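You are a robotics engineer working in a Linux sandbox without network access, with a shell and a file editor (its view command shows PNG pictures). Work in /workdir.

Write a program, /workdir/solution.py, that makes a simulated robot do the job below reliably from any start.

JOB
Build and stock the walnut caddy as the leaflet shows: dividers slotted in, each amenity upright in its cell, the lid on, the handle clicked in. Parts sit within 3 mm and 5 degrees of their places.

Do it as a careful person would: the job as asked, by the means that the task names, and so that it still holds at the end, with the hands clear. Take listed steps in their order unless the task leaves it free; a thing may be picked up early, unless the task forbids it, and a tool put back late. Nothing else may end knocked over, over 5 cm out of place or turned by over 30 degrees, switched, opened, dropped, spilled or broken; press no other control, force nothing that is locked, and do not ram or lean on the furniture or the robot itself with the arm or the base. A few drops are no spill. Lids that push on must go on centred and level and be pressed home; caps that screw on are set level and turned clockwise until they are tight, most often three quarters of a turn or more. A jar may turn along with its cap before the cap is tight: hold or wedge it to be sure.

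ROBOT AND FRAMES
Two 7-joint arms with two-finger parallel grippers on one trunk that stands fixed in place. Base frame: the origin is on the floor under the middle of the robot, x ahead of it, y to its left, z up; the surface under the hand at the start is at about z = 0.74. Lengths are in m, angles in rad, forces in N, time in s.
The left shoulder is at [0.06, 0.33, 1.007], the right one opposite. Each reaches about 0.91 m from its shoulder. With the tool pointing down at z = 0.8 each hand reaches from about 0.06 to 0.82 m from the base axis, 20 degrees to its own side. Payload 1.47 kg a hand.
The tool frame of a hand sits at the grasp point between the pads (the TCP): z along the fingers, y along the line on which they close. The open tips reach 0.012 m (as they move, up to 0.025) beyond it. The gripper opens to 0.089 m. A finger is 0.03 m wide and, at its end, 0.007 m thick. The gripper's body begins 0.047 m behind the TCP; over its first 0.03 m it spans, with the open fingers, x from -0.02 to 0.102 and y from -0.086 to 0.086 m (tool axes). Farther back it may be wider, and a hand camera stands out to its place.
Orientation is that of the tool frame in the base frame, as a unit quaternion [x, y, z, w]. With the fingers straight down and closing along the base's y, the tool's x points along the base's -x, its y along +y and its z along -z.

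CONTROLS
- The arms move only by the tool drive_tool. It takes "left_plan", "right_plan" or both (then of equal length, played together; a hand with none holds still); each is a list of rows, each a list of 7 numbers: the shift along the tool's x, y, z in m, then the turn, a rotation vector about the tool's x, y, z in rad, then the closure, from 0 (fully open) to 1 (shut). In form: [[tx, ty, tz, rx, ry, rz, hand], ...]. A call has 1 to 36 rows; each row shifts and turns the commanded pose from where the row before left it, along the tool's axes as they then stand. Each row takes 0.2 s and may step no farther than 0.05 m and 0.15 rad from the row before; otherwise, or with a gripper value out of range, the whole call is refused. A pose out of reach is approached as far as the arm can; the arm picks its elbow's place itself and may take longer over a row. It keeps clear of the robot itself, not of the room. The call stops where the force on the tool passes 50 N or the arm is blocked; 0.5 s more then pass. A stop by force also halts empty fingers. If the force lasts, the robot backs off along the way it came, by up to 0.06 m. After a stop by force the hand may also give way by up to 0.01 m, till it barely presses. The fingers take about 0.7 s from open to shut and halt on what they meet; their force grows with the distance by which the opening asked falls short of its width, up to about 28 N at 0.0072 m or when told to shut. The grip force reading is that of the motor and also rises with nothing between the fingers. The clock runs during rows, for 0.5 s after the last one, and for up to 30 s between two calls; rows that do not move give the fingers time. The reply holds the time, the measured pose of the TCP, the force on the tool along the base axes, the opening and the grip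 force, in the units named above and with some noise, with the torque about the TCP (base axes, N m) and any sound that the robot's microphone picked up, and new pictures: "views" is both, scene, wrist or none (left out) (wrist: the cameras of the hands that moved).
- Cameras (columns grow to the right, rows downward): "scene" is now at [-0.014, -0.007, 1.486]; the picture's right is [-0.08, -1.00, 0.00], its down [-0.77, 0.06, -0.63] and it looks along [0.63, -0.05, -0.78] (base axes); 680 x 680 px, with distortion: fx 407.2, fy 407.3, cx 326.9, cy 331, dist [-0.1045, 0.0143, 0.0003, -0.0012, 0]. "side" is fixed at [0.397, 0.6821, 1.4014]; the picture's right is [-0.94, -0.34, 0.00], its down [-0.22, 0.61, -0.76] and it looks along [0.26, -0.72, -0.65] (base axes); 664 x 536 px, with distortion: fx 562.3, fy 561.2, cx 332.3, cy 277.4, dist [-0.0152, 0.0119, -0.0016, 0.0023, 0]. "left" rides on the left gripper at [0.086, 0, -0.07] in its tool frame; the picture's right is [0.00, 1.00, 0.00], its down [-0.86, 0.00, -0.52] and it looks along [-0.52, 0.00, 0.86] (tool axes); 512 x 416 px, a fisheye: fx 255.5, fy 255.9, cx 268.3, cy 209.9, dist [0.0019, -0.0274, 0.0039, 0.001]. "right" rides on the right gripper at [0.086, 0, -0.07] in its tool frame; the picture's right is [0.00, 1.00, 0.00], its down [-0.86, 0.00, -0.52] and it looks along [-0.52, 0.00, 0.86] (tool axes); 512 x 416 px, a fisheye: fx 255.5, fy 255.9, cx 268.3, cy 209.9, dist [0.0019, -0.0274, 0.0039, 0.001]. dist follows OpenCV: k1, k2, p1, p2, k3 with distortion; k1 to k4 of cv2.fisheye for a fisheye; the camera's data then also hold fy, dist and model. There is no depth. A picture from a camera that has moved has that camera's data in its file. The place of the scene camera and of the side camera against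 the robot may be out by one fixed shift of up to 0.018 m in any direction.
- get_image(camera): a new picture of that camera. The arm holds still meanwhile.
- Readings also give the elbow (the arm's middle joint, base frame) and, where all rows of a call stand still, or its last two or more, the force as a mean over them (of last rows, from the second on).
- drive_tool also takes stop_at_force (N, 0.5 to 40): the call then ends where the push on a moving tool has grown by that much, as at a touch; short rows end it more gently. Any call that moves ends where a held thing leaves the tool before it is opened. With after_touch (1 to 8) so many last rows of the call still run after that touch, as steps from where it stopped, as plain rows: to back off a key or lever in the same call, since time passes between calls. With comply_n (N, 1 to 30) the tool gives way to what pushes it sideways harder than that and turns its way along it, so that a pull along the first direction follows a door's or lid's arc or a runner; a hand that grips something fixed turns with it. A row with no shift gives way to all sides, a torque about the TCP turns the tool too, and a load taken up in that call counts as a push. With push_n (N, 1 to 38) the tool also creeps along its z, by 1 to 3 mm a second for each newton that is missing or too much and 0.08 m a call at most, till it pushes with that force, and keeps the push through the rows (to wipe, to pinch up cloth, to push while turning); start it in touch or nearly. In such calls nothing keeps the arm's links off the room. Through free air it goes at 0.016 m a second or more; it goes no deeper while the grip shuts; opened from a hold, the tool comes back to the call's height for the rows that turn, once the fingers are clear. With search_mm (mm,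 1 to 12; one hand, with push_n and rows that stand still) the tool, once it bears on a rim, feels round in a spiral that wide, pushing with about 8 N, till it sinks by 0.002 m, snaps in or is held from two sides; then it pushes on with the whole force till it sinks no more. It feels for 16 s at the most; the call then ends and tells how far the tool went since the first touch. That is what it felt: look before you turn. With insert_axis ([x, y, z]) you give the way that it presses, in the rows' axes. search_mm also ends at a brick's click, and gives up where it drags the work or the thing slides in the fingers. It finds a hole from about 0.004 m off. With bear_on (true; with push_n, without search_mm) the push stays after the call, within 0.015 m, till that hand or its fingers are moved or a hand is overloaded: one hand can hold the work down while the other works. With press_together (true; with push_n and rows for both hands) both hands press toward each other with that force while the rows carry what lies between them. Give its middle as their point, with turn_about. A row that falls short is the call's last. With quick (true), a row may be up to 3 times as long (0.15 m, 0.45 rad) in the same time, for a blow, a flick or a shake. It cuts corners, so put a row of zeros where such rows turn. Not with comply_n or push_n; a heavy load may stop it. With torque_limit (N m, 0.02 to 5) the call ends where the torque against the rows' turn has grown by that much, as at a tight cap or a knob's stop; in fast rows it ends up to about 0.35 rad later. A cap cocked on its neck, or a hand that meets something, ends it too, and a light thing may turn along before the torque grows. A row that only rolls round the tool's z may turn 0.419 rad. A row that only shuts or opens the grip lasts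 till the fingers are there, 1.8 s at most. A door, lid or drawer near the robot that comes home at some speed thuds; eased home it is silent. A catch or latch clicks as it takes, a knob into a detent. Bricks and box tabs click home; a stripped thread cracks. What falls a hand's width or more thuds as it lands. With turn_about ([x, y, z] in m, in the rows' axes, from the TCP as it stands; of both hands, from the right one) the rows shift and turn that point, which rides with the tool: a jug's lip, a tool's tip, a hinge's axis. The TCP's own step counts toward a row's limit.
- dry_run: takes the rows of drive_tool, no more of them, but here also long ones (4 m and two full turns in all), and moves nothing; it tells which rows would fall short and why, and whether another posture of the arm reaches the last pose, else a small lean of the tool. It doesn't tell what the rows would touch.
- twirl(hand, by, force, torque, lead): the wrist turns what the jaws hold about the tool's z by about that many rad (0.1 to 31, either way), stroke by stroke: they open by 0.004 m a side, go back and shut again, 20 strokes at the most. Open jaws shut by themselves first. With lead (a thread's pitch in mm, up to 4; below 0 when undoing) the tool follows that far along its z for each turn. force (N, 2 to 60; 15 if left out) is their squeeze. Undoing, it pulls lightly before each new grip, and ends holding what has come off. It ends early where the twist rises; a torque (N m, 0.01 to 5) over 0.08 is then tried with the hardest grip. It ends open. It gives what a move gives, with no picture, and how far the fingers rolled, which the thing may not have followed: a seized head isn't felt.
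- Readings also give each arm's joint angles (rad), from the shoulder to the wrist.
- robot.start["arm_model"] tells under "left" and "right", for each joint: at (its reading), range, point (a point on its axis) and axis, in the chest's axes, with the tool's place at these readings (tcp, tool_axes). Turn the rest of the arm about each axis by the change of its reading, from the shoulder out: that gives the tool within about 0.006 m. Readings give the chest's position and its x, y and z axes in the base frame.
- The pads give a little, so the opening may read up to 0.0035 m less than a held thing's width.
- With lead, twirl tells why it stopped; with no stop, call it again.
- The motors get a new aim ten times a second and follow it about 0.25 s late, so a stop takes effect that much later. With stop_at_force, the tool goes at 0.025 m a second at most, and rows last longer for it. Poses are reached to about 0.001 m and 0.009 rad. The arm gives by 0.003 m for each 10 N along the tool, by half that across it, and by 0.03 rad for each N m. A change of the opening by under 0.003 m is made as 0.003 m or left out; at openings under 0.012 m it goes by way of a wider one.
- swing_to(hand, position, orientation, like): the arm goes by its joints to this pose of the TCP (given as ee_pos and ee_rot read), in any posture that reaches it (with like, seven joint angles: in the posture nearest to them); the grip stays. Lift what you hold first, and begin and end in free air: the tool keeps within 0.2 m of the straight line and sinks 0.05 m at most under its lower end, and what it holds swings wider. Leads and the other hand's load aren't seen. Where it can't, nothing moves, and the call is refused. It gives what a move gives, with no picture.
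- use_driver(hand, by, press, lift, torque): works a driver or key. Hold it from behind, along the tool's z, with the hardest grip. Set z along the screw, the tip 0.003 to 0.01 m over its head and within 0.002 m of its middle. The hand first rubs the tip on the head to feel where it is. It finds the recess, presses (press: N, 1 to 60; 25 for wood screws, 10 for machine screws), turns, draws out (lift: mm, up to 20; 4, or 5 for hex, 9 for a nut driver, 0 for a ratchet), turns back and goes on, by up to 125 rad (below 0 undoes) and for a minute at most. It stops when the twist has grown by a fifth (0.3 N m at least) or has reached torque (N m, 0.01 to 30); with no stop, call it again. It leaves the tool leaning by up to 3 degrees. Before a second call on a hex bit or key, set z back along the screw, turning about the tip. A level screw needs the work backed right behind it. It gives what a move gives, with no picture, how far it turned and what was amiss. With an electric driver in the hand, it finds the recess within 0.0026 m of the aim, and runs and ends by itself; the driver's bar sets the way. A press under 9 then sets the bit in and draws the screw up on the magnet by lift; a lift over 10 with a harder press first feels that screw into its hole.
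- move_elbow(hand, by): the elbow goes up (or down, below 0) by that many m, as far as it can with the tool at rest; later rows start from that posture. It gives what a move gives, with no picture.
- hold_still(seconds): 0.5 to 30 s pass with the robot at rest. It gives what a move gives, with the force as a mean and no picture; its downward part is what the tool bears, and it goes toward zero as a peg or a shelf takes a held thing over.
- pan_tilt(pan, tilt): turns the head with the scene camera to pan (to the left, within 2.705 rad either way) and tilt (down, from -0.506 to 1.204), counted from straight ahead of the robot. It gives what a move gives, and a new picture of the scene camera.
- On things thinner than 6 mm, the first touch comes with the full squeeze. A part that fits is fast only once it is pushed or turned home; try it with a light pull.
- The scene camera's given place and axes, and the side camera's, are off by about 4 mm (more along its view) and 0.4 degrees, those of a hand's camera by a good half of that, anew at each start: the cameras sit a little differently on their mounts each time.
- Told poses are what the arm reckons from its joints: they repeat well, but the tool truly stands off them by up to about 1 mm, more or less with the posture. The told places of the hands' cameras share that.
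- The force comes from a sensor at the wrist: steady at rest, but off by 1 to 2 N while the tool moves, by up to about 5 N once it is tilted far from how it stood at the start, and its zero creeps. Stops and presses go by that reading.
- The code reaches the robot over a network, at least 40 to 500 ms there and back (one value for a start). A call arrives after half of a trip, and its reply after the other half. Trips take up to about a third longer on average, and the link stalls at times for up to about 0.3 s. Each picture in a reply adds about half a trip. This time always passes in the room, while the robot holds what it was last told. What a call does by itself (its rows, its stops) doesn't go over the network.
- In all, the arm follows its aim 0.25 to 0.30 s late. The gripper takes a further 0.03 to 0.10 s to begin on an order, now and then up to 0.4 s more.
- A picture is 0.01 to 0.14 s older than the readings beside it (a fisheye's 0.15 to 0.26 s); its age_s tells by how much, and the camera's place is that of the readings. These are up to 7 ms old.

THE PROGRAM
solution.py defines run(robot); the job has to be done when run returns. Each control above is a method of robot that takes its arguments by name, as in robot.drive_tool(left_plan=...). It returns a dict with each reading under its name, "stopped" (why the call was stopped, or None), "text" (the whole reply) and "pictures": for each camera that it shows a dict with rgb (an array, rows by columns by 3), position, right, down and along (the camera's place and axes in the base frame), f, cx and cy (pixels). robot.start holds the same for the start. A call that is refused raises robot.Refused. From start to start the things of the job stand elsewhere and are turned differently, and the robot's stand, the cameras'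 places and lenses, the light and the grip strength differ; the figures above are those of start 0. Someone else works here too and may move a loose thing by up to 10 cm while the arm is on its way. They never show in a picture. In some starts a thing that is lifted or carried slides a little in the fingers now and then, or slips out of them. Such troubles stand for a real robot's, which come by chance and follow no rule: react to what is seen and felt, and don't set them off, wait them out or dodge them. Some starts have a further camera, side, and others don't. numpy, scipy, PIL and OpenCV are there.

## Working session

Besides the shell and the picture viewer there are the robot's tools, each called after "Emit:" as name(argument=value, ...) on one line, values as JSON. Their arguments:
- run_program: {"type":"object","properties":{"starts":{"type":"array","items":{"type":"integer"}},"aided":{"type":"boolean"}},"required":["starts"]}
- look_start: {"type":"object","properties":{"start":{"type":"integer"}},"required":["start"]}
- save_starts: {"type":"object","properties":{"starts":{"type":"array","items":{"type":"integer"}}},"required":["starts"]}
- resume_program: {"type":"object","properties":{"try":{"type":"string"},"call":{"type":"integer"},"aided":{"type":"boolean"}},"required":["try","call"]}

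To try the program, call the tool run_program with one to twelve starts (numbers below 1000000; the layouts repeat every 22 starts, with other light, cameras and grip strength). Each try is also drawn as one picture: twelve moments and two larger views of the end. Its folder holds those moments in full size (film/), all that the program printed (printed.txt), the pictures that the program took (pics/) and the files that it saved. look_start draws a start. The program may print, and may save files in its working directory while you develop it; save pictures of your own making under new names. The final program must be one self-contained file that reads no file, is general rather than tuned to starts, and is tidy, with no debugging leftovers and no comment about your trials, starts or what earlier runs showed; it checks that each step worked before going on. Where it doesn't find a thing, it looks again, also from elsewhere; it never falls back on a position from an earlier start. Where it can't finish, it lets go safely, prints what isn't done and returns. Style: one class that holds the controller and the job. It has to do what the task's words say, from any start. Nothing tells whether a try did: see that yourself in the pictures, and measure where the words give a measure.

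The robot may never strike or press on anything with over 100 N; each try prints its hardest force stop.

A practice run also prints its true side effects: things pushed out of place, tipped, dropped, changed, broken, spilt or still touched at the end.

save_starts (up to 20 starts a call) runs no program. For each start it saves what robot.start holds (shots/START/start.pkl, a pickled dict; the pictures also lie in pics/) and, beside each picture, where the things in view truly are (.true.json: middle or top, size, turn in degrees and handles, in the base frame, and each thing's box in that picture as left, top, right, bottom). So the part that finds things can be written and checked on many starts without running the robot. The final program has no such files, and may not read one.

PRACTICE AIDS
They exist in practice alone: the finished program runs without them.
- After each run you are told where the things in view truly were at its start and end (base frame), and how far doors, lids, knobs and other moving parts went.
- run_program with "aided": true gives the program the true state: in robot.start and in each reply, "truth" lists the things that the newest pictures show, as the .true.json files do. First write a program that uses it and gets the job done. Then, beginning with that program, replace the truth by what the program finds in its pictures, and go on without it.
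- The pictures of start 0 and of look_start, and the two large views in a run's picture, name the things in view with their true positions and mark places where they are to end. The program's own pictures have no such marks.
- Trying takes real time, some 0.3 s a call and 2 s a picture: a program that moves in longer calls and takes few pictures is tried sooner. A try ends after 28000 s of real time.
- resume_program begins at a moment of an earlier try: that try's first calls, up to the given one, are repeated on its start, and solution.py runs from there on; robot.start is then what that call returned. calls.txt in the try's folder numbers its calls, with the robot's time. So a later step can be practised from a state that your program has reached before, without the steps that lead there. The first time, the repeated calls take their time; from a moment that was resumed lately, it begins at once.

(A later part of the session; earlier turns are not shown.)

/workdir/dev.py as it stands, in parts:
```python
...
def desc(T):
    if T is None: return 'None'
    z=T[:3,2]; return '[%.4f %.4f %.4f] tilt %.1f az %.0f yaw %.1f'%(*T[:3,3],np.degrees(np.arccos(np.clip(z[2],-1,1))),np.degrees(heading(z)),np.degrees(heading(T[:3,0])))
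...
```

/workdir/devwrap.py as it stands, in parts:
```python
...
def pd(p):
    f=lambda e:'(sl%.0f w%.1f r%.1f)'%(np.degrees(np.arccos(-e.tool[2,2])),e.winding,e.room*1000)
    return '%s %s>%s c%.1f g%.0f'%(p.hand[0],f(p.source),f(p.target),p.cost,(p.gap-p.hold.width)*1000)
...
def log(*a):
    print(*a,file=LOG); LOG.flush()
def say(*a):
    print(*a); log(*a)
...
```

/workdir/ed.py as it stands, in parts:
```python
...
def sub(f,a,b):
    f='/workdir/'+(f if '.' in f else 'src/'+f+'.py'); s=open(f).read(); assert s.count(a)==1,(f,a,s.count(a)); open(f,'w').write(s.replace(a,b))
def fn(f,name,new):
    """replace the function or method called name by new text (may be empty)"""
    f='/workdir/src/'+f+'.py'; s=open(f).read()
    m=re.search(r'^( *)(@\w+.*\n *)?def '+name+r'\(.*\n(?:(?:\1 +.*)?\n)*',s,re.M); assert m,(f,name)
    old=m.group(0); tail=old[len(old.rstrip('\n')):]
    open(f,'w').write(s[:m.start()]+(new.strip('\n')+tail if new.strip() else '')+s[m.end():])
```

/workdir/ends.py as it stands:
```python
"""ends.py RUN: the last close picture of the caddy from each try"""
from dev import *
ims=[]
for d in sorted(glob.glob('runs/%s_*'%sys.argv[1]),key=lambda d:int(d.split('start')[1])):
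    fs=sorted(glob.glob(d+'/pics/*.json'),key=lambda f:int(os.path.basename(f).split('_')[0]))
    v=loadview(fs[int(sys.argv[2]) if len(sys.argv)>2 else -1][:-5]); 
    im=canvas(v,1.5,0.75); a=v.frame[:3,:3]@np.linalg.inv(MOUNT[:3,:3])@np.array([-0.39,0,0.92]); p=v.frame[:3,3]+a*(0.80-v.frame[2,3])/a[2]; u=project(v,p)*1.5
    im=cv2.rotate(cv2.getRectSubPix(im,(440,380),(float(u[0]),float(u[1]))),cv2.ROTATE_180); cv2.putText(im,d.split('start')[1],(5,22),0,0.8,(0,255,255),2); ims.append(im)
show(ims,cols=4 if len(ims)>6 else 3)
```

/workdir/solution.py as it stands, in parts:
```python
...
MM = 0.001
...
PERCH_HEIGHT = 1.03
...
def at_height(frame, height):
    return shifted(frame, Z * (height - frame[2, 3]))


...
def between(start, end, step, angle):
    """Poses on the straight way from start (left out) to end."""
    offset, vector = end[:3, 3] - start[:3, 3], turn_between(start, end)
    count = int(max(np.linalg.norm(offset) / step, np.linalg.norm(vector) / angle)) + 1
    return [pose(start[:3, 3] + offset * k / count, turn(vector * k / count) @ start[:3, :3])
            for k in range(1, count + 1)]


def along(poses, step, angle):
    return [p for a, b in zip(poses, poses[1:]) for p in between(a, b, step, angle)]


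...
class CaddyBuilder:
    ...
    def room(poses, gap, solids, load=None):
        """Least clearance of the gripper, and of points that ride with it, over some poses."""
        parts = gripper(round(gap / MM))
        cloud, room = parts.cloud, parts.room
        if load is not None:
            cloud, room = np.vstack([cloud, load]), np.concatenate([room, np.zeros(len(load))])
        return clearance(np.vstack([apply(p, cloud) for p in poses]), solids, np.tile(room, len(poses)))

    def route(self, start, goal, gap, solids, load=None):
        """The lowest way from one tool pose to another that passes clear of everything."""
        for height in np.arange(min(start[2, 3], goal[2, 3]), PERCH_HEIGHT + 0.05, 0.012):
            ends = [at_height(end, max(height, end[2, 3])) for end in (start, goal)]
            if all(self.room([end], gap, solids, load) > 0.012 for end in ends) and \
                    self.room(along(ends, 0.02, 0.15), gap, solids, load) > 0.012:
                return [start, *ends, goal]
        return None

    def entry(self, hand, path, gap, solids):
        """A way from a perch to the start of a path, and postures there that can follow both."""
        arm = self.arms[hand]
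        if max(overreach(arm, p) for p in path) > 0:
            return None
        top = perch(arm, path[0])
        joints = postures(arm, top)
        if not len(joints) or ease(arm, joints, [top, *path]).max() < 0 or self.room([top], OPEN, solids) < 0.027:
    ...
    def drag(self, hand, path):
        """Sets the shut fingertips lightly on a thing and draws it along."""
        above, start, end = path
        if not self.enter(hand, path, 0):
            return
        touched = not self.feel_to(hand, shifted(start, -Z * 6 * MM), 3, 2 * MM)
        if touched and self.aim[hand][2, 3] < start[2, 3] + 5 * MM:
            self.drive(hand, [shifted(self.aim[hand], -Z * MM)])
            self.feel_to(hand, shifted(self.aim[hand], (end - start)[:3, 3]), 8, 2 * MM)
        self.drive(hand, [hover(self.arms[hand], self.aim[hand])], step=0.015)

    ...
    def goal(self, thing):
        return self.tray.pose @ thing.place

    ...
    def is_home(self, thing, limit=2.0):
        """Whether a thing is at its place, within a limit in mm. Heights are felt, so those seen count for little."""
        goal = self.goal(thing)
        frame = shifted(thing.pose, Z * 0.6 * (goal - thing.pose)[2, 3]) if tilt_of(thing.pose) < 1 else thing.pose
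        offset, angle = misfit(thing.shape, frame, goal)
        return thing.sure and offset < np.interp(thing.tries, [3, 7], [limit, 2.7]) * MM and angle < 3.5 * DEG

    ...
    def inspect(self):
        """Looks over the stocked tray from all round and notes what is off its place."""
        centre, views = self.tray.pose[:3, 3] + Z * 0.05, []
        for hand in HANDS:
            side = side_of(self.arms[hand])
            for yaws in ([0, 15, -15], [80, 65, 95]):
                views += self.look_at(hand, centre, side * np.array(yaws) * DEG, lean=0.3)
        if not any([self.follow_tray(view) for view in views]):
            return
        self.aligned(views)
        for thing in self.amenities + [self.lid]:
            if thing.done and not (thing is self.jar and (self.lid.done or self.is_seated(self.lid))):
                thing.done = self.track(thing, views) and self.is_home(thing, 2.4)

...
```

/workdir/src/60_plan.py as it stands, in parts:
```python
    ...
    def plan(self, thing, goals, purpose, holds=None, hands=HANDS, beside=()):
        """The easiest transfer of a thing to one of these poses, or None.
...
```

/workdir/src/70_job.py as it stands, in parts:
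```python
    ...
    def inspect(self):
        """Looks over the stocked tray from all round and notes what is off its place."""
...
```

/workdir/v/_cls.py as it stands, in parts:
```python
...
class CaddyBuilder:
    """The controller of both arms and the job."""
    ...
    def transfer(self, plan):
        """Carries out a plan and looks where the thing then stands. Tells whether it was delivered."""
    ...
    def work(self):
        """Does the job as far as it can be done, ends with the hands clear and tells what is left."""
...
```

```bash
cd /workdir && cat src/20_shapes.py
```

```text
# ---------------------------------------------------------------- solids (made in mm, kept in m)

def box(centre, half, colour="table"):
    return Record(frame=pose(np.array(centre) * MM), half=np.array(half) * MM,
                  round=False, colour=colour)


def rod(start, end, radius, colour="table"):
    start, end = np.array(start) * MM, np.array(end) * MM
    axis = unit(end - start)
    side = unit(np.cross(Y if abs(axis[1]) < 0.9 else X, axis))
    frame = pose((start + end) / 2, np.column_stack([side, np.cross(axis, side), axis]))
    half = np.array([radius * MM, radius * MM, np.linalg.norm(end - start) / 2])
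    return Record(frame=frame, half=half, round=True, colour=colour)


def drum(radius, low, high, colour):
    return rod((0, 0, low), (0, 0, high), radius, colour)


def placed(solids, frame):
    return [Record(**{**vars(solid), "frame": frame @ solid.frame}) for solid in solids]


def top_of(solid):
    return solid.frame[2, 3] + np.abs(solid.frame[2, :3]) @ solid.half


def line(start, end, step=3.0):
    """Points along a straight edge, each followed by the edge's direction."""
    start, end = np.array(start, float), np.array(end, float)
    count = max(6, int(np.linalg.norm(end - start) / step))
    points = start + (np.arange(count)[:, None] + 0.5) / count * (end - start)
    return np.hstack([points * MM, np.tile(unit(end - start), (count, 1))])


def ring(radius, height, centre=(0, 0)):
    angle = np.linspace(0, 2 * np.pi, int(2.5 * radius) + 8, endpoint=False)
    out = np.column_stack([np.cos(angle), np.sin(angle), 0 * angle])
    return np.hstack([(out * radius + [*centre, height]) * MM, np.cross(Z, out)])


def rectangle(a, b, height, step=3.0):
    corners = [(a, b, height), (-a, b, height), (-a, -b, height), (a, -b, height)]
    return np.vstack([line(corners[k - 1], corners[k], step) for k in range(4)])


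def block_edges(a, b, height):
    uprights = [line((x, y, 0), (x, y, height)) for x in (-a, a) for y in (-b, b)]
    return [rectangle(a, b, 0), rectangle(a, b, height), *uprights]


def surface(solid, step):
    """Points spread over a solid's surface."""
    counts = np.ceil(2 * solid.half / step).astype(int) + 1
    cube = lattice(*(np.linspace(-1, 1, n) for n in counts))
    cube = cube[np.abs(cube).max(1) > 0.999]
    if solid.round:
        cube[:, :2] = unit(cube[:, :2]) * np.abs(cube[:, :2]).max(1, keepdims=True)
    return apply(solid.frame, cube * solid.half)


def make_hold(width, height, lean=0, depth=0, shift=0, roll=0, cost=0.0, rough=False, aside=0):
    """The tool in a shape's frame, closing along its y, with the tips this deep past a point and aside from it.

    In a rough hold the tips feel for the ground, and the thing may turn between them.
    """
    point = np.array([shift, 0, height]) * MM
    frame = turned(tool(point, 0, lean * DEG), X * roll * DEG, point)
    frame = frame @ pose((aside * MM, 0, depth * MM - fingertip(width * MM)))
    return Record(width=width * MM, tool=frame, cost=cost, rough=rough)


def top_holds(width, height):
    return [make_hold(width, height, lean) for lean in (0, 10, -10, 20, -20, 30, -30)]


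def side_holds(width, high, middle, low):
    """Holds for a thing that lies or is upside down: to stand it up, to move it or to lay it down."""
    holds = [make_hold(width, 11, lean, cost=0.5) for lean in (160, 180, 200)]
    for height, leans in ((high, (35, 45, 55, 70)), (middle, (90, 110, 130)), (low, (110, 125, 135, 145))):
        for lean, side in product(leans, (-1, 1)):
            slant = abs(90 - lean) * DEG
            depth = min(11, (13.5 - 15 * np.sin(slant)) / np.cos(slant))
            holds.append(make_hold(width, height, side * lean, depth, cost=0.5))
    return holds


def squeeze_holds(shape, frame):
    """Holds straight from above on a divider that has fallen over: on all of it, or on its upper half."""
    roll = np.arctan2(frame[2, 1], frame[2, 2])
    sine, cosine = abs(np.sin(roll)), abs(np.cos(roll))
    spans = [(15, short) for short in (-5, 1, 2.5, 2.5 + 12 * cosine ** 2)]
    spans += [(half, short) for half in (10, 7) for short in (1, 2.5) if cosine > 0.35]
    holds = []
    for (half, short), lean, shift, side in product(spans, (0, 12, -12, 25, -25),
                                                    spread(0.75, 0.25) * shape.half[0] / MM, (-1, 1)):
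        height = 15 + (15 - half) * np.sign(frame[2, 2])
        bottom = (half * cosine + 2 * sine - 15 * np.sin(abs(lean) * DEG)) / np.cos(lean * DEG)
        cost = abs(shift) / 80 + abs(lean) / 25 + short / 5 + (15 - half) / 5
        holds.append(make_hold(2 * half * sine + 4 * cosine, height, lean, bottom - short, shift, side * roll / DEG,
                               cost, rough=True))
    return holds


def end_holds(shape):
    """Holds from all round on the very ends of a small thing, with the middle or a corner of the pads."""
    low, high, length = shape.solids[0], shape.solids[-1], 2 * shape.half[2] / MM
    holds = []
    for (solid, height), lean, aside in product(((low, 6), (high, length - 6)), range(-165, 181, 15), (0, -10, 10)):
        for shift in [0] if solid.round else [0, 11]:
            hold = make_hold(2 * solid.half[1] / MM, height, lean, 3, shift, cost=abs(aside) / 20, aside=aside)
            parts = gripper(round(hold.width / MM))
            if clearance(apply(hold.tool, parts.cloud), shape.solids, parts.room) > -1.5 * MM:
                holds.append(hold)
    if length < 50:
        holds += [make_hold(length, length / 2, 0, depth, roll=90, cost=-depth / 10) for depth in (0, -6, -11.5)]
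    return holds


def spare_holds(shape, frame):
    """Holds for a thing that has come to rest where its usual holds don't fit."""
    if shape.kind == "handle":
        return [make_hold(18 if abs(shift) < 50 else 7, 136, lean, depth, shift, side * roll,
                          (14 - depth + abs(shift) / 6) / 5, rough=True)
                for lean, depth, roll, side in product((0, -20, 20), (14, 7, 4, 1.5), range(45, 136, 15), (-1, 1))
                for shift in (0, -30, 30, -68, 68, -84, 84)]
    return squeeze_holds(shape, frame) if shape.kind == "divider" else end_holds(shape)


def relay_holds(width, height, shift, depths):
    """Holds on a long thing that lies flat, which leave its middle free for the other hand."""
    return [make_hold(width, height, 0, depth, along * shift, roll, cost=-depth / 5, rough=True)
            for depth in depths for along in (-1, 1) for roll in (-90, 90)]


def make_marks(points, normals, level, haze=4):
    """Points that show detail on one half of a shape only, and the contrast that tells them from plain.

    haze is a brightness added before the contrast is taken; much of it keeps down the grain of dark faces.
    """
    return Record(points=points * MM, normals=np.broadcast_to(normals, points.shape), level=level, haze=haze)


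def print_marks(height):
    points = lattice(spread(11, 1), spread(11, 1), [height])
    return make_marks(points[np.hypot(points[:, 0], points[:, 1]) < 11], Z, 0.0022, haze=400)


def make_shape(kind, solids, edges, holds=(), symmetry=24, tilts=(0,), marks=None, relays=(), core=None):
    """tilts: at which it may come to rest; core: the point that a search goes by."""
    cloud = np.vstack([surface(solid, 5 * MM) for solid in solids])
    low, high = cloud.min(0), cloud.max(0)
    middle = (high + low) / 2
    return Record(kind=kind, solids=solids, edges=np.vstack(edges), cloud=cloud, holds=holds, symmetry=symmetry,
                  tilts=tilts, marks=marks, relays=relays, half=(high - low) / 2, middle=middle,
                  core=middle if core is None else core)


def bottle_shape(colour):
    solids = [drum(17, 0, 11, colour), drum(17, 11, 47, "label"), drum(17, 47, 63, colour),
              drum(14, 63, 70, colour), drum(10.7, 70, 92, colour)]
    edges = [ring(16, 0), ring(17, 11), ring(17, 47), ring(10.3, 92)]
    return make_shape("bottle", solids, edges, top_holds(21.4, 77) + side_holds(34, 46, 33, 14), 24, (0, 90, 180))


def carton_shape(colour):
    return make_shape("carton", [box((0, 0, 33), (18, 18, 33), colour)], block_edges(18, 18, 66),
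                      top_holds(36, 55) + side_holds(36, 42, 33, 22), 4, (0, 90, 180), print_marks(66))


def pot_shape(colour):
    solids = [drum(17.7, 0, 34, colour), drum(19, 34, 46, colour)]
    return make_shape("pot", solids, [ring(17.2, 0), ring(18.7, 46)],
                      top_holds(38, 35) + side_holds(38, 27, 32, 17), 24, (0, 90, 180), print_marks(46))


def jar_shape(colour):
    mouth = make_marks(np.vstack([ring(radius, 44)[:, :3] / MM for radius in (14, 15)]), Z, 0.028)
    return make_shape("jar", [drum(19, 0, 44, colour)], [ring(18.7, 0), ring(18.8, 44), ring(16, 44)],
                      top_holds(38, 34) + side_holds(38, 24, 22, 18), 24, (0, 90, 180), mouth)


def lid_shape():
    solids = [drum(15, 0, 5, "wood"), drum(18.5, 5, 12, "wood"), drum(6.8, 12, 27, "wood")]
    holds = [make_hold(15, 14 + 8 * np.sin(abs(lean) * DEG), lean, aside=-7 * np.sign(lean))
             for lean in (0, 10, -10, 20, -20)]
    holds += [make_hold(37, 8.5, side * lean, 4, cost=1.0) for lean in (75, 90, 105, 130, 155) for side in (-1, 1)]
    return make_shape("lid", solids, [ring(18.3, 5), ring(18.3, 12), ring(6.6, 27)], holds, 24, (0, 55, 128, 180))


def divider_shape(length, slots, slot_height):
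    solids = [box((0, 0, 15), (length / 2, 2, 15), "wood")]
    holds = [make_hold(4, 13, lean, shift=shift, cost=abs(shift) / 30)
             for lean in (0, 15, -15, 28, -28, 38, -38) for shift in (0, 26, -26)]
    points = lattice(np.add.outer(slots, spread(4, 1)).ravel(), (-2, 2), slot_height + spread(3, 1))
    return make_shape("divider", solids, block_edges(length / 2, 2, 30), holds, 2, (0, 45, 90, 135),
                      make_marks(points, unit(points * Y), 0.02), relay_holds(30, 15, 50, (8, 1, -0.5)))


def handle_shape():
    solids = []
    for side in (-1, 1):
        bends = [(side * (98.5 + 20 * np.cos(a)), 0, 116 + 20 * np.sin(a))
                 for a in np.linspace(0, np.pi / 2, 4)]
        points = [(side * 118.5, 0, 0), *bends, (side * 50, 0, 136)]
        solids += [rod(a, b, 3.5, "brass") for a, b in zip(points, points[1:])]
    solids.append(rod((-50, 0, 136), (50, 0, 136), 9, "walnut"))
    ends = [line((x, -3, 145), (x, 3, 145)) for x in (-50, 50)]
    holds = [make_hold(18, 136, lean, 16, roll=roll)
             for lean in (0, 15, -15) for roll in (0, 12, -12, 22, -22, 32, -32)]
    return make_shape("handle", solids, ends, holds, 2, (0, 30, -30, 55, -55, 75, -75, 88, -88),
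                      relays=relay_holds(18, 136, 44, (14, 7, 5)), core=Z * 0.136)


def tray_shape():
    solids = [box((0, 0, 5), (85, 111, 5), "walnut")]
    edges = [rectangle(85, 111, 40), rectangle(76, 102, 40)]
    for side in (-1, 1):
        solids += [box((side * 80.5, 0, 25), (4.5, 111, 15), "walnut"),
                   box((0, side * 106.5, 25), (76, 4.5, 15), "walnut"),
                   rod((0, side * 118.5, 4), (0, side * 118.5, 40), 7.5, "brass")]
    return make_shape("tray", solids, edges)


def leaflet_shape():
    """A card that leans back over its foot, from the middle of its fold."""
    lean = pose(rotation=turn(Y * 27 * DEG))
    solids = placed([box((1.5, 0, 152), (2.5, 211, 152), "paper")], lean) + [box((75, 0, 1), (75, 210, 1), "paper")]
    corners = apply(lean, [(0, -210, 0), (0, -210, 304), (0, 210, 304), (0, 210, 0)])
    return make_shape("leaflet", solids, [line(corners[k - 1], corners[k], 6) for k in range(4)])


def alike(shape, frame):
    """The poses that a shape's symmetry makes the same as this one."""
    if shape.symmetry > 4:
        level = heading(frame[2, :3]) if abs(frame[2, 2]) < 0.99 else 0
        frame = frame @ pose(rotation=turn(Z * level))
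    return [frame @ pose(rotation=turn(Z * 2 * np.pi * k / shape.symmetry)) for k in range(shape.symmetry)]


def misfit(shape, frame, goal):
    """How far a shape's middle is from where it would be at a goal, and by what angle it is off."""
    offset = np.linalg.norm(apply(frame, shape.middle) - apply(goal, shape.middle))
    if shape.symmetry > 4:
        return offset, np.arccos(np.clip(frame[:3, 2] @ goal[:3, 2], -1, 1))
    return offset, min(np.linalg.norm(turn_between(frame, twin)) for twin in alike(shape, goal))


def is_long(shape):
    return shape.symmetry == 2


def tilt_of(frame):
    return np.arccos(np.clip(frame[2, 2], -1, 1))


def upended(shape, frame):
    return frame @ turned(np.eye(4), X * np.pi, shape.middle)


def resting(shape, tilt, yaw, slope=0.0):
    """The pose of a shape that rests on a level top with its core over the origin. Long ones tilt sideways."""
    rotation = turn(Z * yaw) @ turn(Y * slope) @ turn((X if is_long(shape) else Y) * tilt)
    return pose(-(rotation @ shape.core) * [1, 1, 0] - Z * (shape.cloud @ rotation[2]).min(), rotation)


def resting_poses(shape, tilt, yaw):
    """The ways in which a shape can rest at a tilt in degrees that look different."""
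    if is_long(shape):
        return [resting(shape, tilt * DEG, yaw, slope * DEG) for slope in (0, -10, 10)]
    if tilt % 180:
        yaws = np.arange(0, 180 if shape.marks else 360, 22.5)
    else:
        yaws = np.arange(0, 90, 18) if shape.kind == "carton" else [0]
    return [resting(shape, tilt * DEG, yaw * DEG) for yaw in yaws]


def section(shape, tilt):
    """At what height a level slice best shows a shape that rests at this tilt, and half the size of the cut."""
    if not is_long(shape):
        return 0.002 if shape.kind == "lid" else 0.016, shape.half[:2]
    frame = resting(shape, tilt * DEG, 0)
    near = shape.cloud[np.linalg.norm((shape.cloud - shape.core)[:, 1:], axis=1) < 0.016]
    return apply(frame, shape.core)[2], np.abs(apply(frame, near)[:, :2]).max(0)


def fingertip(gap):
    """How far the fingertips reach beyond the TCP at this opening."""
    return np.sqrt(0.055 ** 2 - (gap / 2 - 0.009) ** 2) - 0.030


@lru_cache(maxsize=None)
def gripper(gap_mm):
    """The gripper's solids in the tool frame, and points on them with the room each one needs."""
    tip, inner = fingertip(gap_mm * MM) / MM, gap_mm / 2
    parts = [(box((0, 0, -53), (25, 52, 8)), 4), (box((0, 0, -106), (37, 52, 45)), 6),
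             (box((68, 0, -77), (38, 18, 15)), 6), (box((-42, 0, -94), (13, 15, 19)), 6),
             (rod((0, 0, -290), (0, 0, -150), 46), 10)]
    for side in (-1, 1):
        for top, bottom, wide, thick, room in ((40, 0, 30, 7.3, 0), (9, 4, 18, 10.5, 0), (40, 9, 18, 13.3, 0),
                                               (50, 40, 30, 24, 2), (60, 50, 30, 36, 3), (80, 60, 30, 47, 4)):
            centre = (0, side * (inner + thick / 2), tip - (top + bottom) / 2)
            parts.append((box(centre, (wide / 2, thick / 2, (top - bottom) / 2)), room))
    clouds = [surface(solid, (4 + 1.5 * room) * MM) for solid, room in parts]
    rooms = [np.full(len(cloud), room * MM) for cloud, (_, room) in zip(clouds, parts)]
    return Record(solids=[solid for solid, _ in parts], cloud=np.vstack(clouds),
                  room=np.concatenate(rooms))


def distance(points, solid):
    local = np.abs((points - solid.frame[:3, 3]) @ solid.frame[:3, :3])
    if solid.round:
        local[:, 0], local[:, 1] = np.hypot(local[:, 0], local[:, 1]), 0
    over = local - solid.half
    return np.linalg.norm(np.maximum(over, 0), axis=1) + np.minimum(over.max(1), 0)


def clearance(points, solids, room=0.0, enough=0.03):
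    """Least distance from points to solids; more than enough is not told apart."""
    room = np.broadcast_to(room, len(points))
    low, high = points.min(0), points.max(0)
    least = enough
    for solid in solids:
        reach = np.abs(solid.frame[:3, :3]) @ solid.half + max(least, 0) + 0.01
        centre = solid.frame[:3, 3]
        if (centre + reach > low).all() and (centre - reach < high).all():
            near = np.flatnonzero(points[:, 2] < centre[2] + reach[2])
            near = near[(np.abs(points[near] - centre) < reach).all(1)]
            if len(near):
                least = min(least, (distance(points[near], solid) - room[near]).min())
    return least


def cast(eye, rays, solids, grow=0.0):
    """Distance along each ray to the first solid that it meets, and that solid's index."""
    depth, which = np.full(len(rays), np.inf), np.full(len(rays), -1)
    for index, solid in enumerate(solids):
        half, offset = solid.half + grow, solid.frame[:3, 3] - eye
        spare = offset @ offset - half @ half
        near = np.flatnonzero(rays @ offset > (np.sqrt(spare) if spare > 0 else -9))
        if not len(near):
            continue
        origin, way = -offset @ solid.frame[:3, :3], rays[near] @ solid.frame[:3, :3] + 1e-9
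        middle, span = -origin / way, half / np.abs(way)
        if solid.round:
            flat = way[:, 0] ** 2 + way[:, 1] ** 2
            closest = -(way[:, :2] @ origin[:2]) / flat
            chord = closest ** 2 - (origin[:2] @ origin[:2] - half[0] ** 2) / flat
            middle[:, :2] = closest[:, None]
            span[:, :2] = (np.sign(chord) * np.sqrt(np.abs(chord)))[:, None]
        enter, leave = (middle - span).max(1), (middle + span).min(1)
        hit = (enter < leave) & (enter > 0) & (enter < depth[near])
        depth[near[hit]], which[near[hit]] = enter[hit], index
    return depth, which


def workbench():
    """Table, mat and walls, about the place where the tray stands at first."""
    return ([box((12, 0, -62), (400, 900, 50)), box((52, -22, -30), (162, 339, 30))],
            [box((462, 0, 400), (50, 900, 600)), box((0, -800, 400), (900, 50, 600))])


def holder(shape):
    """What a divider or the handle stands in at first."""
    reach, half = (118.5, (11, 4, 17.5)) if shape.kind == "handle" else (shape.half[0] / MM - 22, (6, 4, 4.5))
    return [box((x, y, half[2]), half, "wood") for x in (-reach, reach) for y in (-6.5, 6.5)]
```

```bash
cd /workdir && cp -r src src_v10 && cat ed.py | head -30 && cat ev.sh th.sh && grep -n "plan sewing\|NO PLAN\|misfit sewing\|DROP\|drop" runs/036_start178/log.txt | cut -c1-170 | head -60; python ends.py 036
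```

```text
import re
def sub(f,a,b):
    f='/workdir/'+(f if '.' in f else 'src/'+f+'.py'); s=open(f).read(); assert s.count(a)==1,(f,a,s.count(a)); open(f,'w').write(s.replace(a,b))
def fn(f,name,new):
    """replace the function or method called name by new text (may be empty)"""
    f='/workdir/src/'+f+'.py'; s=open(f).read()
    m=re.search(r'^( *)(@\w+.*\n *)?def '+name+r'\(.*\n(?:(?:\1 +.*)?\n)*',s,re.M); assert m,(f,name)
    old=m.group(0); tail=old[len(old.rstrip('\n')):]
    open(f,'w').write(s[:m.start()]+(new.strip('\n')+tail if new.strip() else '')+s[m.end():])
#!/bin/sh
# events of the steps that were not plain
for r in "$@"; do echo == $r; sed -n '/mark stock/,$p' runs/$r/log.txt | grep -E '^ plan|^ relay|DROP|NO PLAN|missing|REFUSED|out of reach|left the tool|passed|   find|blocked|^== mark [^d]|^== end|GAVE|marks.* [0-9.]+ [0-9.]+$' | sed -E 's/ az -?[0-9]+//; s/e\[[^]]*\]//; s/F \[.*gap/gap/; s/ \(sl.*//; s/long divider/LD/; s/short divider/SD/; s/0\.([0-9]{3})[0-9]/.\1/g; s/(marks [0-9.]{4})[0-9]* ([0-9.]{4})[0-9]*/\1 \2/; s/^ +//' | awk '/^== (mark [^d]|end)/{if(n>1)print b; b="";n=0;next}{b=b substr($0,1,100) "; "; n++}'; done
#!/bin/sh
# th.sh run from-regex [to-regex]: plans, finds and troubles
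sed -n "/$2/,/${3:-== end}/p" runs/$1/log.txt | grep -E '^ plan|^ relay|DROP|NO PLAN|missing|REFUSED|out of reach|left the tool|passed|   find|blocked|^== mark [^d]|GAVE|FAILED|marks|grip|   in |thud'${X:+"|$X"} | sed -E 's/ az -?[0-9]+//; s/e\[[^]]*\]//; s/F \[.*gap/gap/; s/long divider/LD/; s/short divider/SD/; s/0\.([0-9]{3})[0-9]/.\1/g; s/([0-9]\.[0-9]{2})[0-9]+/\1/g; s/^ +//; s/ +/ /g; s/ (drive|hand out of reach, approached as far as the arm can)//' | cut -c1-${W:-130} | uniq | head -${N:-60}
82: DROP long divider [0.5314 0.1055 0.8122] tilt 0.2 az -180 yaw 90.2
83:== mark drop call 71 t166 cpu 176
167: DROP short divider [0.6051 0.3060 0.7921] tilt 0.4 az 124 yaw 179.8
168:== mark drop call 134 t315 cpu 191
283: DROP short divider [0.5724 0.1787 0.8111] tilt 0.2 az 45 yaw 180.0
284:== mark drop call 230 t530 cpu 207
358: DROP short divider [0.6029 0.3952 0.7900] tilt 1.4 az -25 yaw 179.9
359:== mark drop call 287 t673 cpu 229
509:   misfit sewing kit 399.6 10.0
510: plan sewing kit home r (sl10 w2.0 r17.8)>(sl10 w0.9 r22.7) c0.6 g22
520: DROP sewing kit [0.5717 0.0283 0.8719] tilt 0.3 az 93 yaw -38.9
521:== mark drop call 400 t918 cpu 243
536:   misfit sewing kit 237.1 98.1
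558:   misfit sewing kit 237.1 98.1
559: plan sewing kit aside r (sl20 w1.1 r3.0)>(sl20 w0.9 r5.2) c1.6 g7
579:   misfit sewing kit 241.9 89.5
580: plan sewing kit aside l (sl1 w0.6 r7.4)>(sl0 w1.1 r7.7) c0.7 g22
601:   misfit sewing kit 410.3 90.8
602: plan sewing kit aside r (sl36 w1.1 r4.8)>(sl55 w1.4 r26.7) c3.2 g22
605:   misfit sewing kit 410.3 90.8
606: plan sewing kit aside r (sl36 w1.1 r4.8)>(sl55 w1.4 r26.7) c4.5 g22
607:   misfit sewing kit 410.3 90.8
608: plan sewing kit aside r (sl36 w1.1 r4.8)>(sl55 w1.4 r26.7) c5.8 g22
609:   misfit sewing kit 410.3 90.8
610: plan sewing kit aside l (sl1 w1.1 r7.4)>(sl0 w1.1 r7.7) c0.6 g22
629:   misfit sewing kit 213.3 94.0
630: plan sewing kit home l (sl55 w4.9 r4.7)>(sl35 w4.7 r-0.8) c3.1 g22
652:   misfit sewing kit 0.8 0.2
847:   misfit sewing kit 0.9 0.2
881: DROP lid [0.4439 0.2966 0.8088] tilt 38.0 az 178 yaw 159.4
882:== mark drop call 613 t1372 cpu 283
912:   misfit sewing kit 1.0 179.9
934:   misfit sewing kit 1.0 179.9
935: plan sewing kit aside l (sl45 w4.6 r0.3)>(sl45 w5.8 r5.0) c3.4 g7
956:   misfit sewing kit 278.6 90.1
957: plan sewing kit home l (sl55 w1.9 r4.8)>(sl35 w0.4 r-0.7) c3.3 g22
979:   misfit sewing kit 1.5 0.5
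1003:   misfit sewing kit 1.6 0.5
1072:   misfit sewing kit 1.6 0.4
1105: DROP handle [0.5580 0.1052 0.8721] tilt 0.1 az 141 yaw 90.0
1106:== mark drop call 703 t1570 cpu 301
1135:   misfit sewing kit 2.1 0.4
1195:   misfit sewing kit 1.9 0.3
1286:   misfit sewing kit 1.8 0.3
```

```bash
cd /workdir && sed -n 595,612p runs/036_start178/log.txt | cut -c1-260
```

```text
  #461 t1058 drive l [0.3217, -0.1498, 0.7703] e[1.4 0.2 2.8|2 0 -6] F [-1.1, 0.1, 0.1] T [0.0, -0.12, 0.01] gap 0.0355 6.7 stopped in row 11 (left hand): the force on the tool changed by as much as was asked; the commanded pose now lies on the row's line, as 
   in [0. 0. 0.] [ 1.   0.  -0.2]
  #462 t1060 drive l [0.3217, -0.1498, 0.7703] e[0.0 0.0 0.0|0 0 0] F [-1.0, 0.0, -0.2] T [0.01, -0.13, 0.01] gap 0.0413 0.0   
  #463 t1061 drive l [0.3211, -0.15, 0.8296] e[-0.6 -0.1 -0.7|0 0 0] F [-1.0, 0.0, -0.1] T [0.0, -0.14, 0.0] gap 0.0413 0.0   
   track sewing kit [0.3542 -0.1501 0.7581] tilt 89.2 az 180 yaw -174.7 1.17 moved [ 0.1 -0.1  0.5]
   marks None None
   misfit sewing kit 410.3 90.8
 plan sewing kit aside r (sl36 w1.1 r4.8)>(sl55 w1.4 r26.7) c3.2 g22
  #465 t1066 drive l [0.3189, -0.144, 1.0298] e[0.3 0.2 -0.2|-0 -0 2] F [-1.2, 0.0, 0.0] T [0.0, -0.15, 0.0] gap 0.0413 0.1   
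  #466 t1068 swing l [0.4, 0.4202, 1.03]  F [-0.9, -0.5, -0.2] T [0.08, -0.13, 0.0] gap 0.0413 0.1   
   misfit sewing kit 410.3 90.8
 plan sewing kit aside r (sl36 w1.1 r4.8)>(sl55 w1.4 r26.7) c4.5 g22
   misfit sewing kit 410.3 90.8
 plan sewing kit aside r (sl36 w1.1 r4.8)>(sl55 w1.4 r26.7) c5.8 g22
   misfit sewing kit 410.3 90.8
 plan sewing kit aside l (sl1 w1.1 r7.4)>(sl0 w1.1 r7.7) c0.6 g22
  #467 t1077 swing l [0.3192, -0.1435, 1.0313]  F [-1.0, -0.1, -0.1] T [0.02, -0.14, 0.0] gap 0.0413 0.0   
  #468 t1080 drive l [0.3205, -0.1503, 0.8308] e[-0.5 -0.3 -0.1|-1 1 -1] F [-0.9, 0.1, -0.1] T [-0.01, -0.1, 0.0] gap 0.0581 0.0   
```

View /workdir/v/a.png

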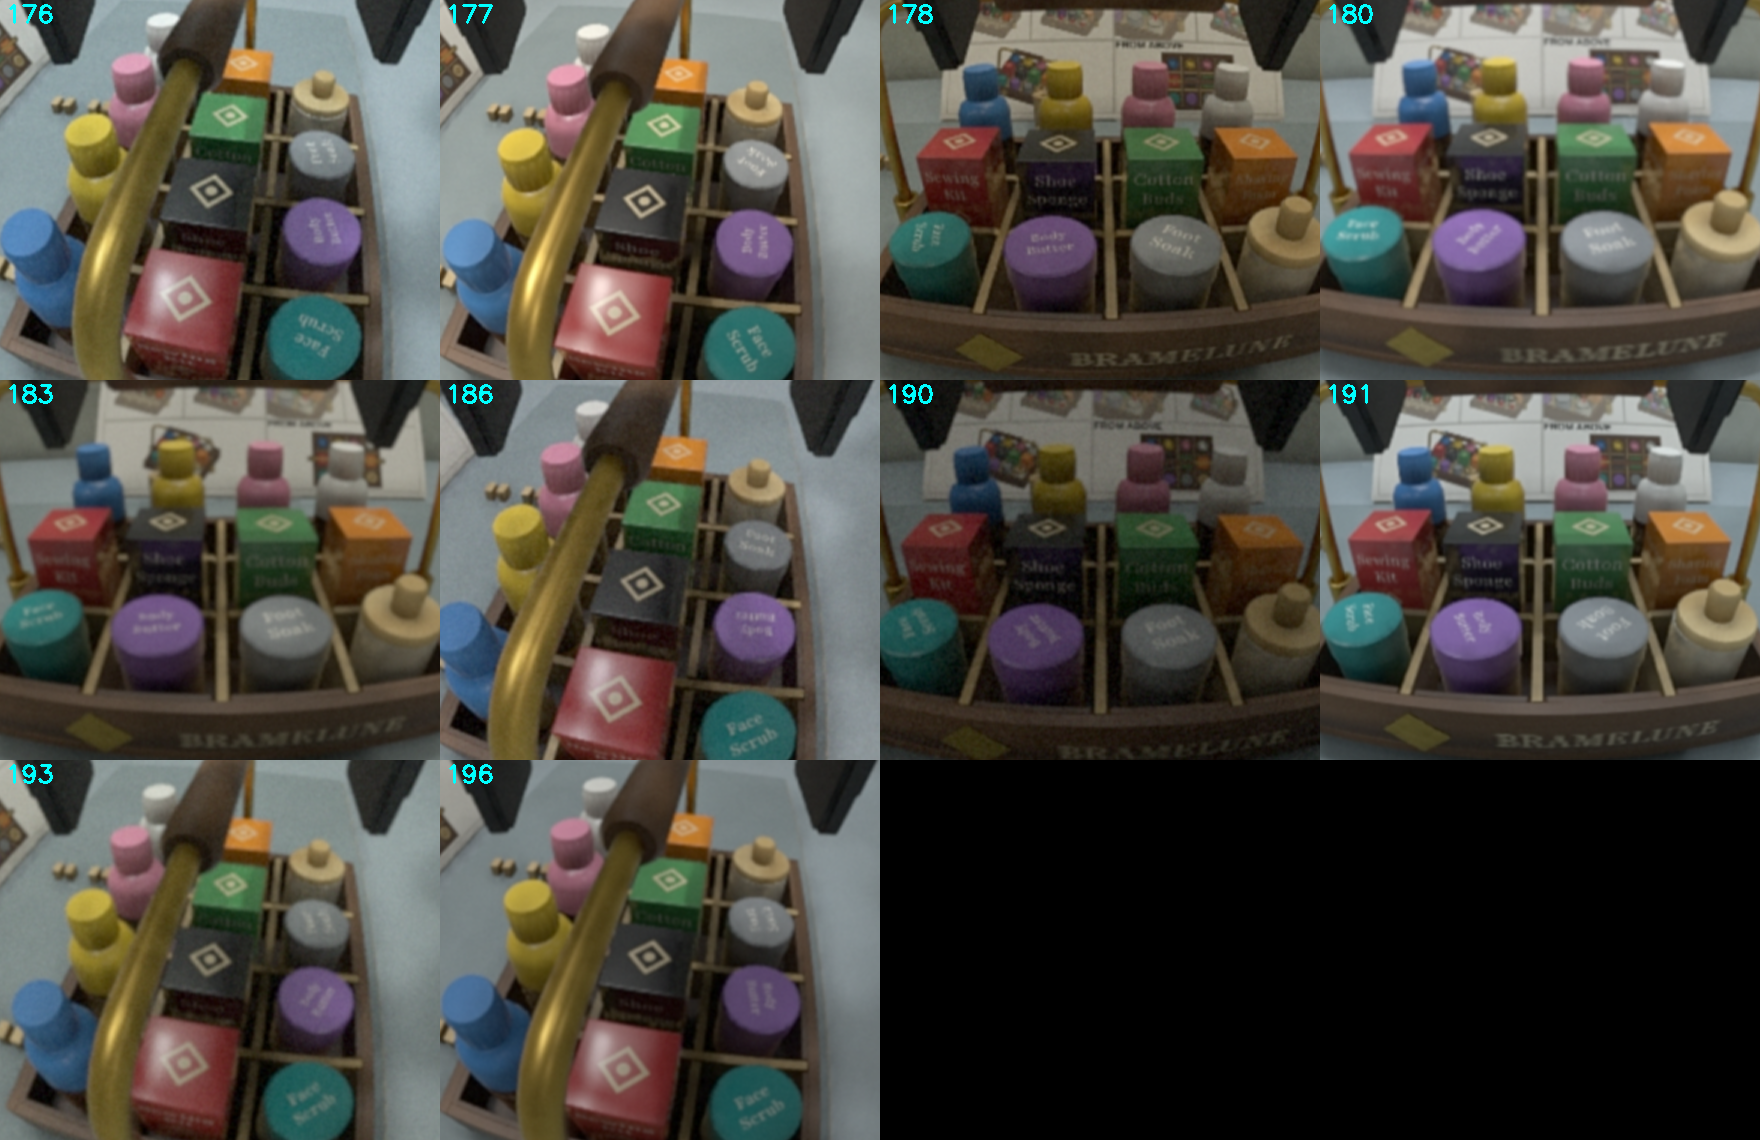

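```bash
cd /workdir && cat > e1.py <<'EOF'
from ed import *
fn('50_class','route','''
    def route(self, start, goal, gap, solids, load=None):
        """The lowest way from one tool pose to another that passes clear of everything."""
        for height in np.arange(min(start[2, 3], goal[2, 3]), PERCH_HEIGHT + 0.05, 0.012):
            ends = [at_height(end, max(height, end[2, 3])) for end in (start, goal)]
            if all(self.room([end], gap, solids, load) > 0.012 for end in ends) and \\
                    self.room(along(ends, 0.02, 0.15), gap, solids, load) > 0.012:
                open_above = all(self.has_headroom(*leg, gap, solids) for leg in zip((start, goal), ends))
                return [start, *ends, goal] if open_above else None
        return None

    def has_headroom(self, low, high, gap, solids):
        """Whether nothing overhangs the gripper on the way between a pose and one above it."""
        log("   OVERHANG", desc(low), round(high[2, 3], 3), round(gap, 4), round(self.room(between(low, high, 0.012, 1), gap, solids) / MM, 1), round(self.room([low], gap, solids) / MM, 1)) if self.room(between(low, high, 0.012, 1), gap, solids) <= min(0, self.room([low], gap, solids)) - MM else None
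        return self.room(between(low, high, 0.012, 1), gap, solids) > min(0, self.room([low], gap, solids)) - MM
''')
sub('65_carry','above, start, end = path','_, start, end = path')
sub('70_job','self.is_home(thing, 2.4)','self.is_home(thing, 2.7 if self.handle.done else 2.4)')
EOF
python e1.py && python mkfinal.py && grep -n "OVERHANG" solution.py; cat m14.py; cat m4.py; cat build.sh; grep -n "mark" runs/036_start190/log.txt | grep "==" | tail -8
```

```text
lines 2187 classes 1
long/trailing 1247         log("   OVERHANG", desc(low), round(high[2, 3], 3), 
undefined log 1247
undefined desc 1247
undefined trouble 2181
unused local palette row
1247:        log("   OVERHANG", desc(low), round(high[2, 3], 3), round(gap, 4), round(self.room(between(low, high, 0.012, 1), gap, solids) / MM, 1), round(self.room([low], gap, solids) / MM, 1)) if self.room(between(low, high, 0.012, 1), gap, solids) <= min(0, self.room([low], gap, solids)) - MM else None
def main(j):
    j.take_stock=j.get_bearings=j.inspect=lambda *a:None
    j.parked=set(); j.aim={h:j.tool_pose(h) for h in HANDS}; j.asked_gap={h:j.gap(h) for h in HANDS}
    t=j.dividers[1]; t.sure=False; t.tries=1; t.pose=shifted(t.pose,-X*0.06)
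    j.steps=j.steps; mark=j.mark
    def stop(tag): mark(tag); raise RuntimeError('enough')
    j.mark=stop
    j.work()
    print('tries',[t.tries for t in j.steps])
def main(j):
    stock=j.take_stock
    def take_stock(v): log('tray',desc(j.tray.pose),j.mount); stock(v); j.mark('stock')
    j.take_stock=take_stock
    if RESUME: j.take_stock=j.get_bearings=lambda *a:None
    j.work()
    print('tries',[t.tries for t in j.steps])
#!/bin/sh
# build.sh main.py [try call]
cd /workdir
cat src/[0-8]*.py devwrap.py $1 > solution.py
if [ -n "$2" ]; then echo "RESUME=('$2',$3)" >> solution.py; fi
python -m py_compile solution.py && echo built
714:== mark face scrub call 581 t1405 cpu 335
738:== mark body butter call 595 t1434 cpu 336
750:== mark drop call 601 t1448 cpu 338
854:== mark foot soak call 691 t1663 cpu 386
914:== mark drop call 710 t1711 cpu 389
987:== mark lid call 741 t1780 cpu 394
1062:== mark handle call 773 t1856 cpu 401
1119:== mark shaving foam call 788 t1900 cpu 406
```

```bash
cd /workdir && cat mkfinal.py | head -60; cat devwrap.py
```

```text
import ast, glob, re, sys, py_compile
text = "".join(open(f).read() for f in sorted(glob.glob("src/[0-8]*.py")))
tree = ast.parse(text); lines = text.split("\n"); drop = set()
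for node in ast.walk(tree):
    if isinstance(node, ast.Expr) and isinstance(node.value, ast.Call):
        f = node.value.func
        if (isinstance(f, ast.Name) and f.id == "log") or (isinstance(f, ast.Attribute) and f.attr == "mark"):
            drop |= set(range(node.lineno - 1, node.end_lineno))
drop |= {k for k, l in enumerate(lines) if "change = invert(here) @ frame @ invert(thing.grip)" in l}
out = "\n".join(l for k, l in enumerate(lines) if k not in drop)
target = sys.argv[1] if len(sys.argv) > 1 else "solution.py"
open(target, "w").write(out)
py_compile.compile(target, doraise=True)
tree = ast.parse(out)
print("lines", out.count("\n"), "classes", sum(isinstance(n, ast.ClassDef) for n in ast.walk(tree)))
for k, l in enumerate(out.split("\n")):
    if len(l) > 120 or l != l.rstrip(): print("long/trailing", k + 1, l[:60])
loads = {n.id for n in ast.walk(tree) if isinstance(n, ast.Name) and isinstance(n.ctx, ast.Load)} | {n.attr for n in ast.walk(tree) if isinstance(n, ast.Attribute) and isinstance(n.ctx, ast.Load)}
import builtins
defined = set(dir(builtins))
for n in ast.walk(tree):
    if isinstance(n, (ast.FunctionDef, ast.ClassDef)):
        defined.add(n.name)
        if n.name not in loads and n.name not in ("run", "__init__"): print("unused def", n.name)
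    if isinstance(n, ast.Name) and isinstance(n.ctx, ast.Store):
        defined.add(n.id)
        if n.id not in loads and n.id != "_": print("unused name", n.id, n.lineno)
    if isinstance(n, ast.Attribute) and isinstance(n.ctx, ast.Store) and n.attr not in loads: print("unused attr", n.attr, n.lineno)
    if isinstance(n, ast.arg): defined.add(n.arg)
    if isinstance(n, ast.alias):
        defined.add(n.asname or n.name)
        if (n.asname or n.name) not in loads: print("unused import", n.name)
for n in ast.walk(tree):
    if isinstance(n, ast.Name) and n.id not in defined: print("undefined", n.id, n.lineno)
for fn in ast.walk(tree):
    if isinstance(fn, ast.FunctionDef):
        st = {n.id for n in ast.walk(fn) if isinstance(n, ast.Name) and isinstance(n.ctx, ast.Store)} | {a.arg for a in fn.args.args}
        ld = {n.id for n in ast.walk(fn) if isinstance(n, ast.Name) and isinstance(n.ctx, ast.Load)}
        for name in st - ld - {"_", "self"}: print("unused local", fn.name, name)


# ======================= development harness
import pickle, time, traceback, os
np.set_printoptions(precision=4, suppress=True, linewidth=220)
def desc(T):
    if T is None: return 'None'
    z=T[:3,2]; return '[%.4f %.4f %.4f] tilt %.1f az %.0f yaw %.1f'%(*T[:3,3],np.degrees(np.arccos(np.clip(abs(z[2]),-1,1))),np.degrees(heading(z)),np.degrees(heading(T[:3,0])))+(' DOWN' if z[2]<-0.05 else '')
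def pd(p):
    f=lambda e:'(sl%.0f w%.1f r%.1f)'%(np.degrees(np.arccos(-e.tool[2,2])),e.winding,e.room*1000)
    return '%s %s>%s c%.1f g%.0f'%(p.hand[0],f(p.source),f(p.target),p.cost,(p.gap-p.hold.width)*1000)
LOG=open('log.txt','w')
def log(*a):
    print(*a,file=LOG); LOG.flush()
def say(*a):
    print(*a); log(*a)
class Tap:
    def __init__(s,robot,n=0):
        s.r=robot; s.start=robot.start; s.Refused=robot.Refused; s.n=n; s.job=None; s.truth={}; s.verbose=True
    def err(s,h,r,k):
        if k!='drive_tool': return ''
        T=pose(r[h+'_ee_pos'],Rotation.from_quat(r[h+'_ee_rot']).as_matrix()); a=s.job.aim[h]
        return 'e[%.1f %.1f %.1f|%.0f %.0f %.0f]'%(*(T-a)[:3,3]*1000,*turn_between(a,T)*1000)
    def __getattr__(s,k):
        f=getattr(s.r,k)
        def call(**kw):
            try: r=f(**kw)
            except s.Refused as e:
                log('  REFUSED',k,e); raise
            s.n+=1
            for t in (r.get('truth') or {}).get('things',[]) if isinstance(r.get('truth'),dict) else (r.get('truth') or []): s.truth[t['name']]=t
            extra=[l for l in r['text'].split('\n') if l and not l.startswith(('clock','left_','right_','chest','head','left joints','right joints','stops so far'))]
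            h=kw.get('hand') or kw.get('camera') or ('left' if 'left_plan' in kw else 'right')
            if k!='get_image' and (s.verbose or r['stopped'] or extra):
                log('  #%d t%.0f %s %s'%(s.n,r['clock'],k[:5],h[0]),r[h+'_ee_pos'],s.err(h,r,k),'F',r[h+'_ft_force'],'T',[round(x,2) for x in r[h+'_ft_torque']],'gap',r[h+'_finger_gap'],r[h+'_finger_force'],r['stopped'] or '',' | '.join(extra)[:330],r[h+'_joint angles'] if r['stopped'] or 'reach' in r['text'] else '')
            return r
        return call
class Dev(CaddyBuilder):
    def look(self,hand):
        v=CaddyBuilder.look(self,hand); v.n=self.robot.n
        self.metas[v.n]=dict(hand=hand,tool=v.tool,gap=v.gap,things=[(t.pose,t.hand,t.grip,t.sure,t.done) for t in self.things],truth=self.reading.get('truth'))
        return v
    def state(self):
        return {k:v for k,v in vars(self).items() if k not in('robot','metas') and not callable(v)}
    def mark(self,tag):
        log('== mark %s call %d t%.0f cpu %.0f'%(tag,self.robot.n,self.reading['clock'],time.process_time()))
        st=self.state(); st['reading']={k:v for k,v in self.reading.items() if k!='pictures'}
        pickle.dump(st,open('state_%03d.pkl'%self.robot.n,'wb'))
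RESUME=None

def run(robot):
    job=Dev.__new__(Dev); job.metas={}
    if RESUME:
        have=max(n for n in range(RESUME[1]+1) if os.path.exists('/workdir/runs/%s/state_%03d.pkl'%(RESUME[0],n)))
        st=pickle.load(open('/workdir/runs/%s/state_%03d.pkl'%(RESUME[0],have),'rb'))
        job.__init__(Record(start=st['reading'])); job.robot=Tap(robot,RESUME[1]); job.reading.update(robot.start)
        for k,v in st.items():
            if k in vars(job) and k not in ('reading','things','tray','dividers','amenities','jar','lid','handle','steps','leaflet'): setattr(job,k,v)
        for a,b in zip(job.things,st['things']):
            a.sure=b.pose is not None
            for k in vars(a):
                if k not in ('name','shape','place') and hasattr(b,k): setattr(a,k,getattr(b,k))
        if have!=RESUME[1]:
            job.parked=set(); job.aim={h:job.tool_pose(h) for h in HANDS}; job.asked_gap={h:job.gap(h) for h in HANDS}
    else: job.__init__(Tap(robot))
    job.robot.job=job
    try: main(job)
    except RuntimeError as e: say('GAVE UP',e)
    except Exception: traceback.print_exc(file=__import__('sys').stdout)
    log('== end',job.robot.n,job.reading['clock'],time.process_time())
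    pickle.dump(dict(metas=job.metas,state=job.state()),open('metas.pkl','wb'))
```

```bash
cd /workdir && cat > e2.py <<'EOF'
from ed import *
fn('50_class','has_headroom','''
    def has_headroom(self, low, high, gap, solids):
        """Whether nothing overhangs the gripper on the way between a pose and one above it."""
        return self.room(between(low, high, 0.012, 1), gap, solids) > min(0, self.room([low], gap, solids)) - MM
''')
sub('devwrap.py','''    def state(self):''','''    def has_headroom(self,low,high,gap,solids):
        ok=CaddyBuilder.has_headroom(self,low,high,gap,solids)
        if not ok: log("   OVERHANG",traceback.extract_stack()[-4].name,desc(low),round(high[2,3],3),round(gap,4),round(self.room(between(low,high,0.012,1),gap,solids)/MM,1),round(self.room([low],gap,solids)/MM,1))
        return ok
    def state(self):''')
EOF
python e2.py && python mkfinal.py final_ok.py && cat > m16.py <<'EOF'
def main(j):
    j.take_stock=j.get_bearings=lambda *a:None
    j.inspect()
    for t in j.amenities[:11]+[j.lid]:
        t.done=True
        p=j.plan(t,[j.goal(t)],'nudge')
        say('nudge',t.name,p and pd(p))
        if p: say('   ->',j.transfer(p), j.is_home(t,2.7))
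    j.work()
    print('tries',[t.tries for t in j.steps])
EOF
./build.sh m16.py 036_start190 773
```

```text
lines 2186 classes 1
undefined trouble 2180
unused local palette row
built
```

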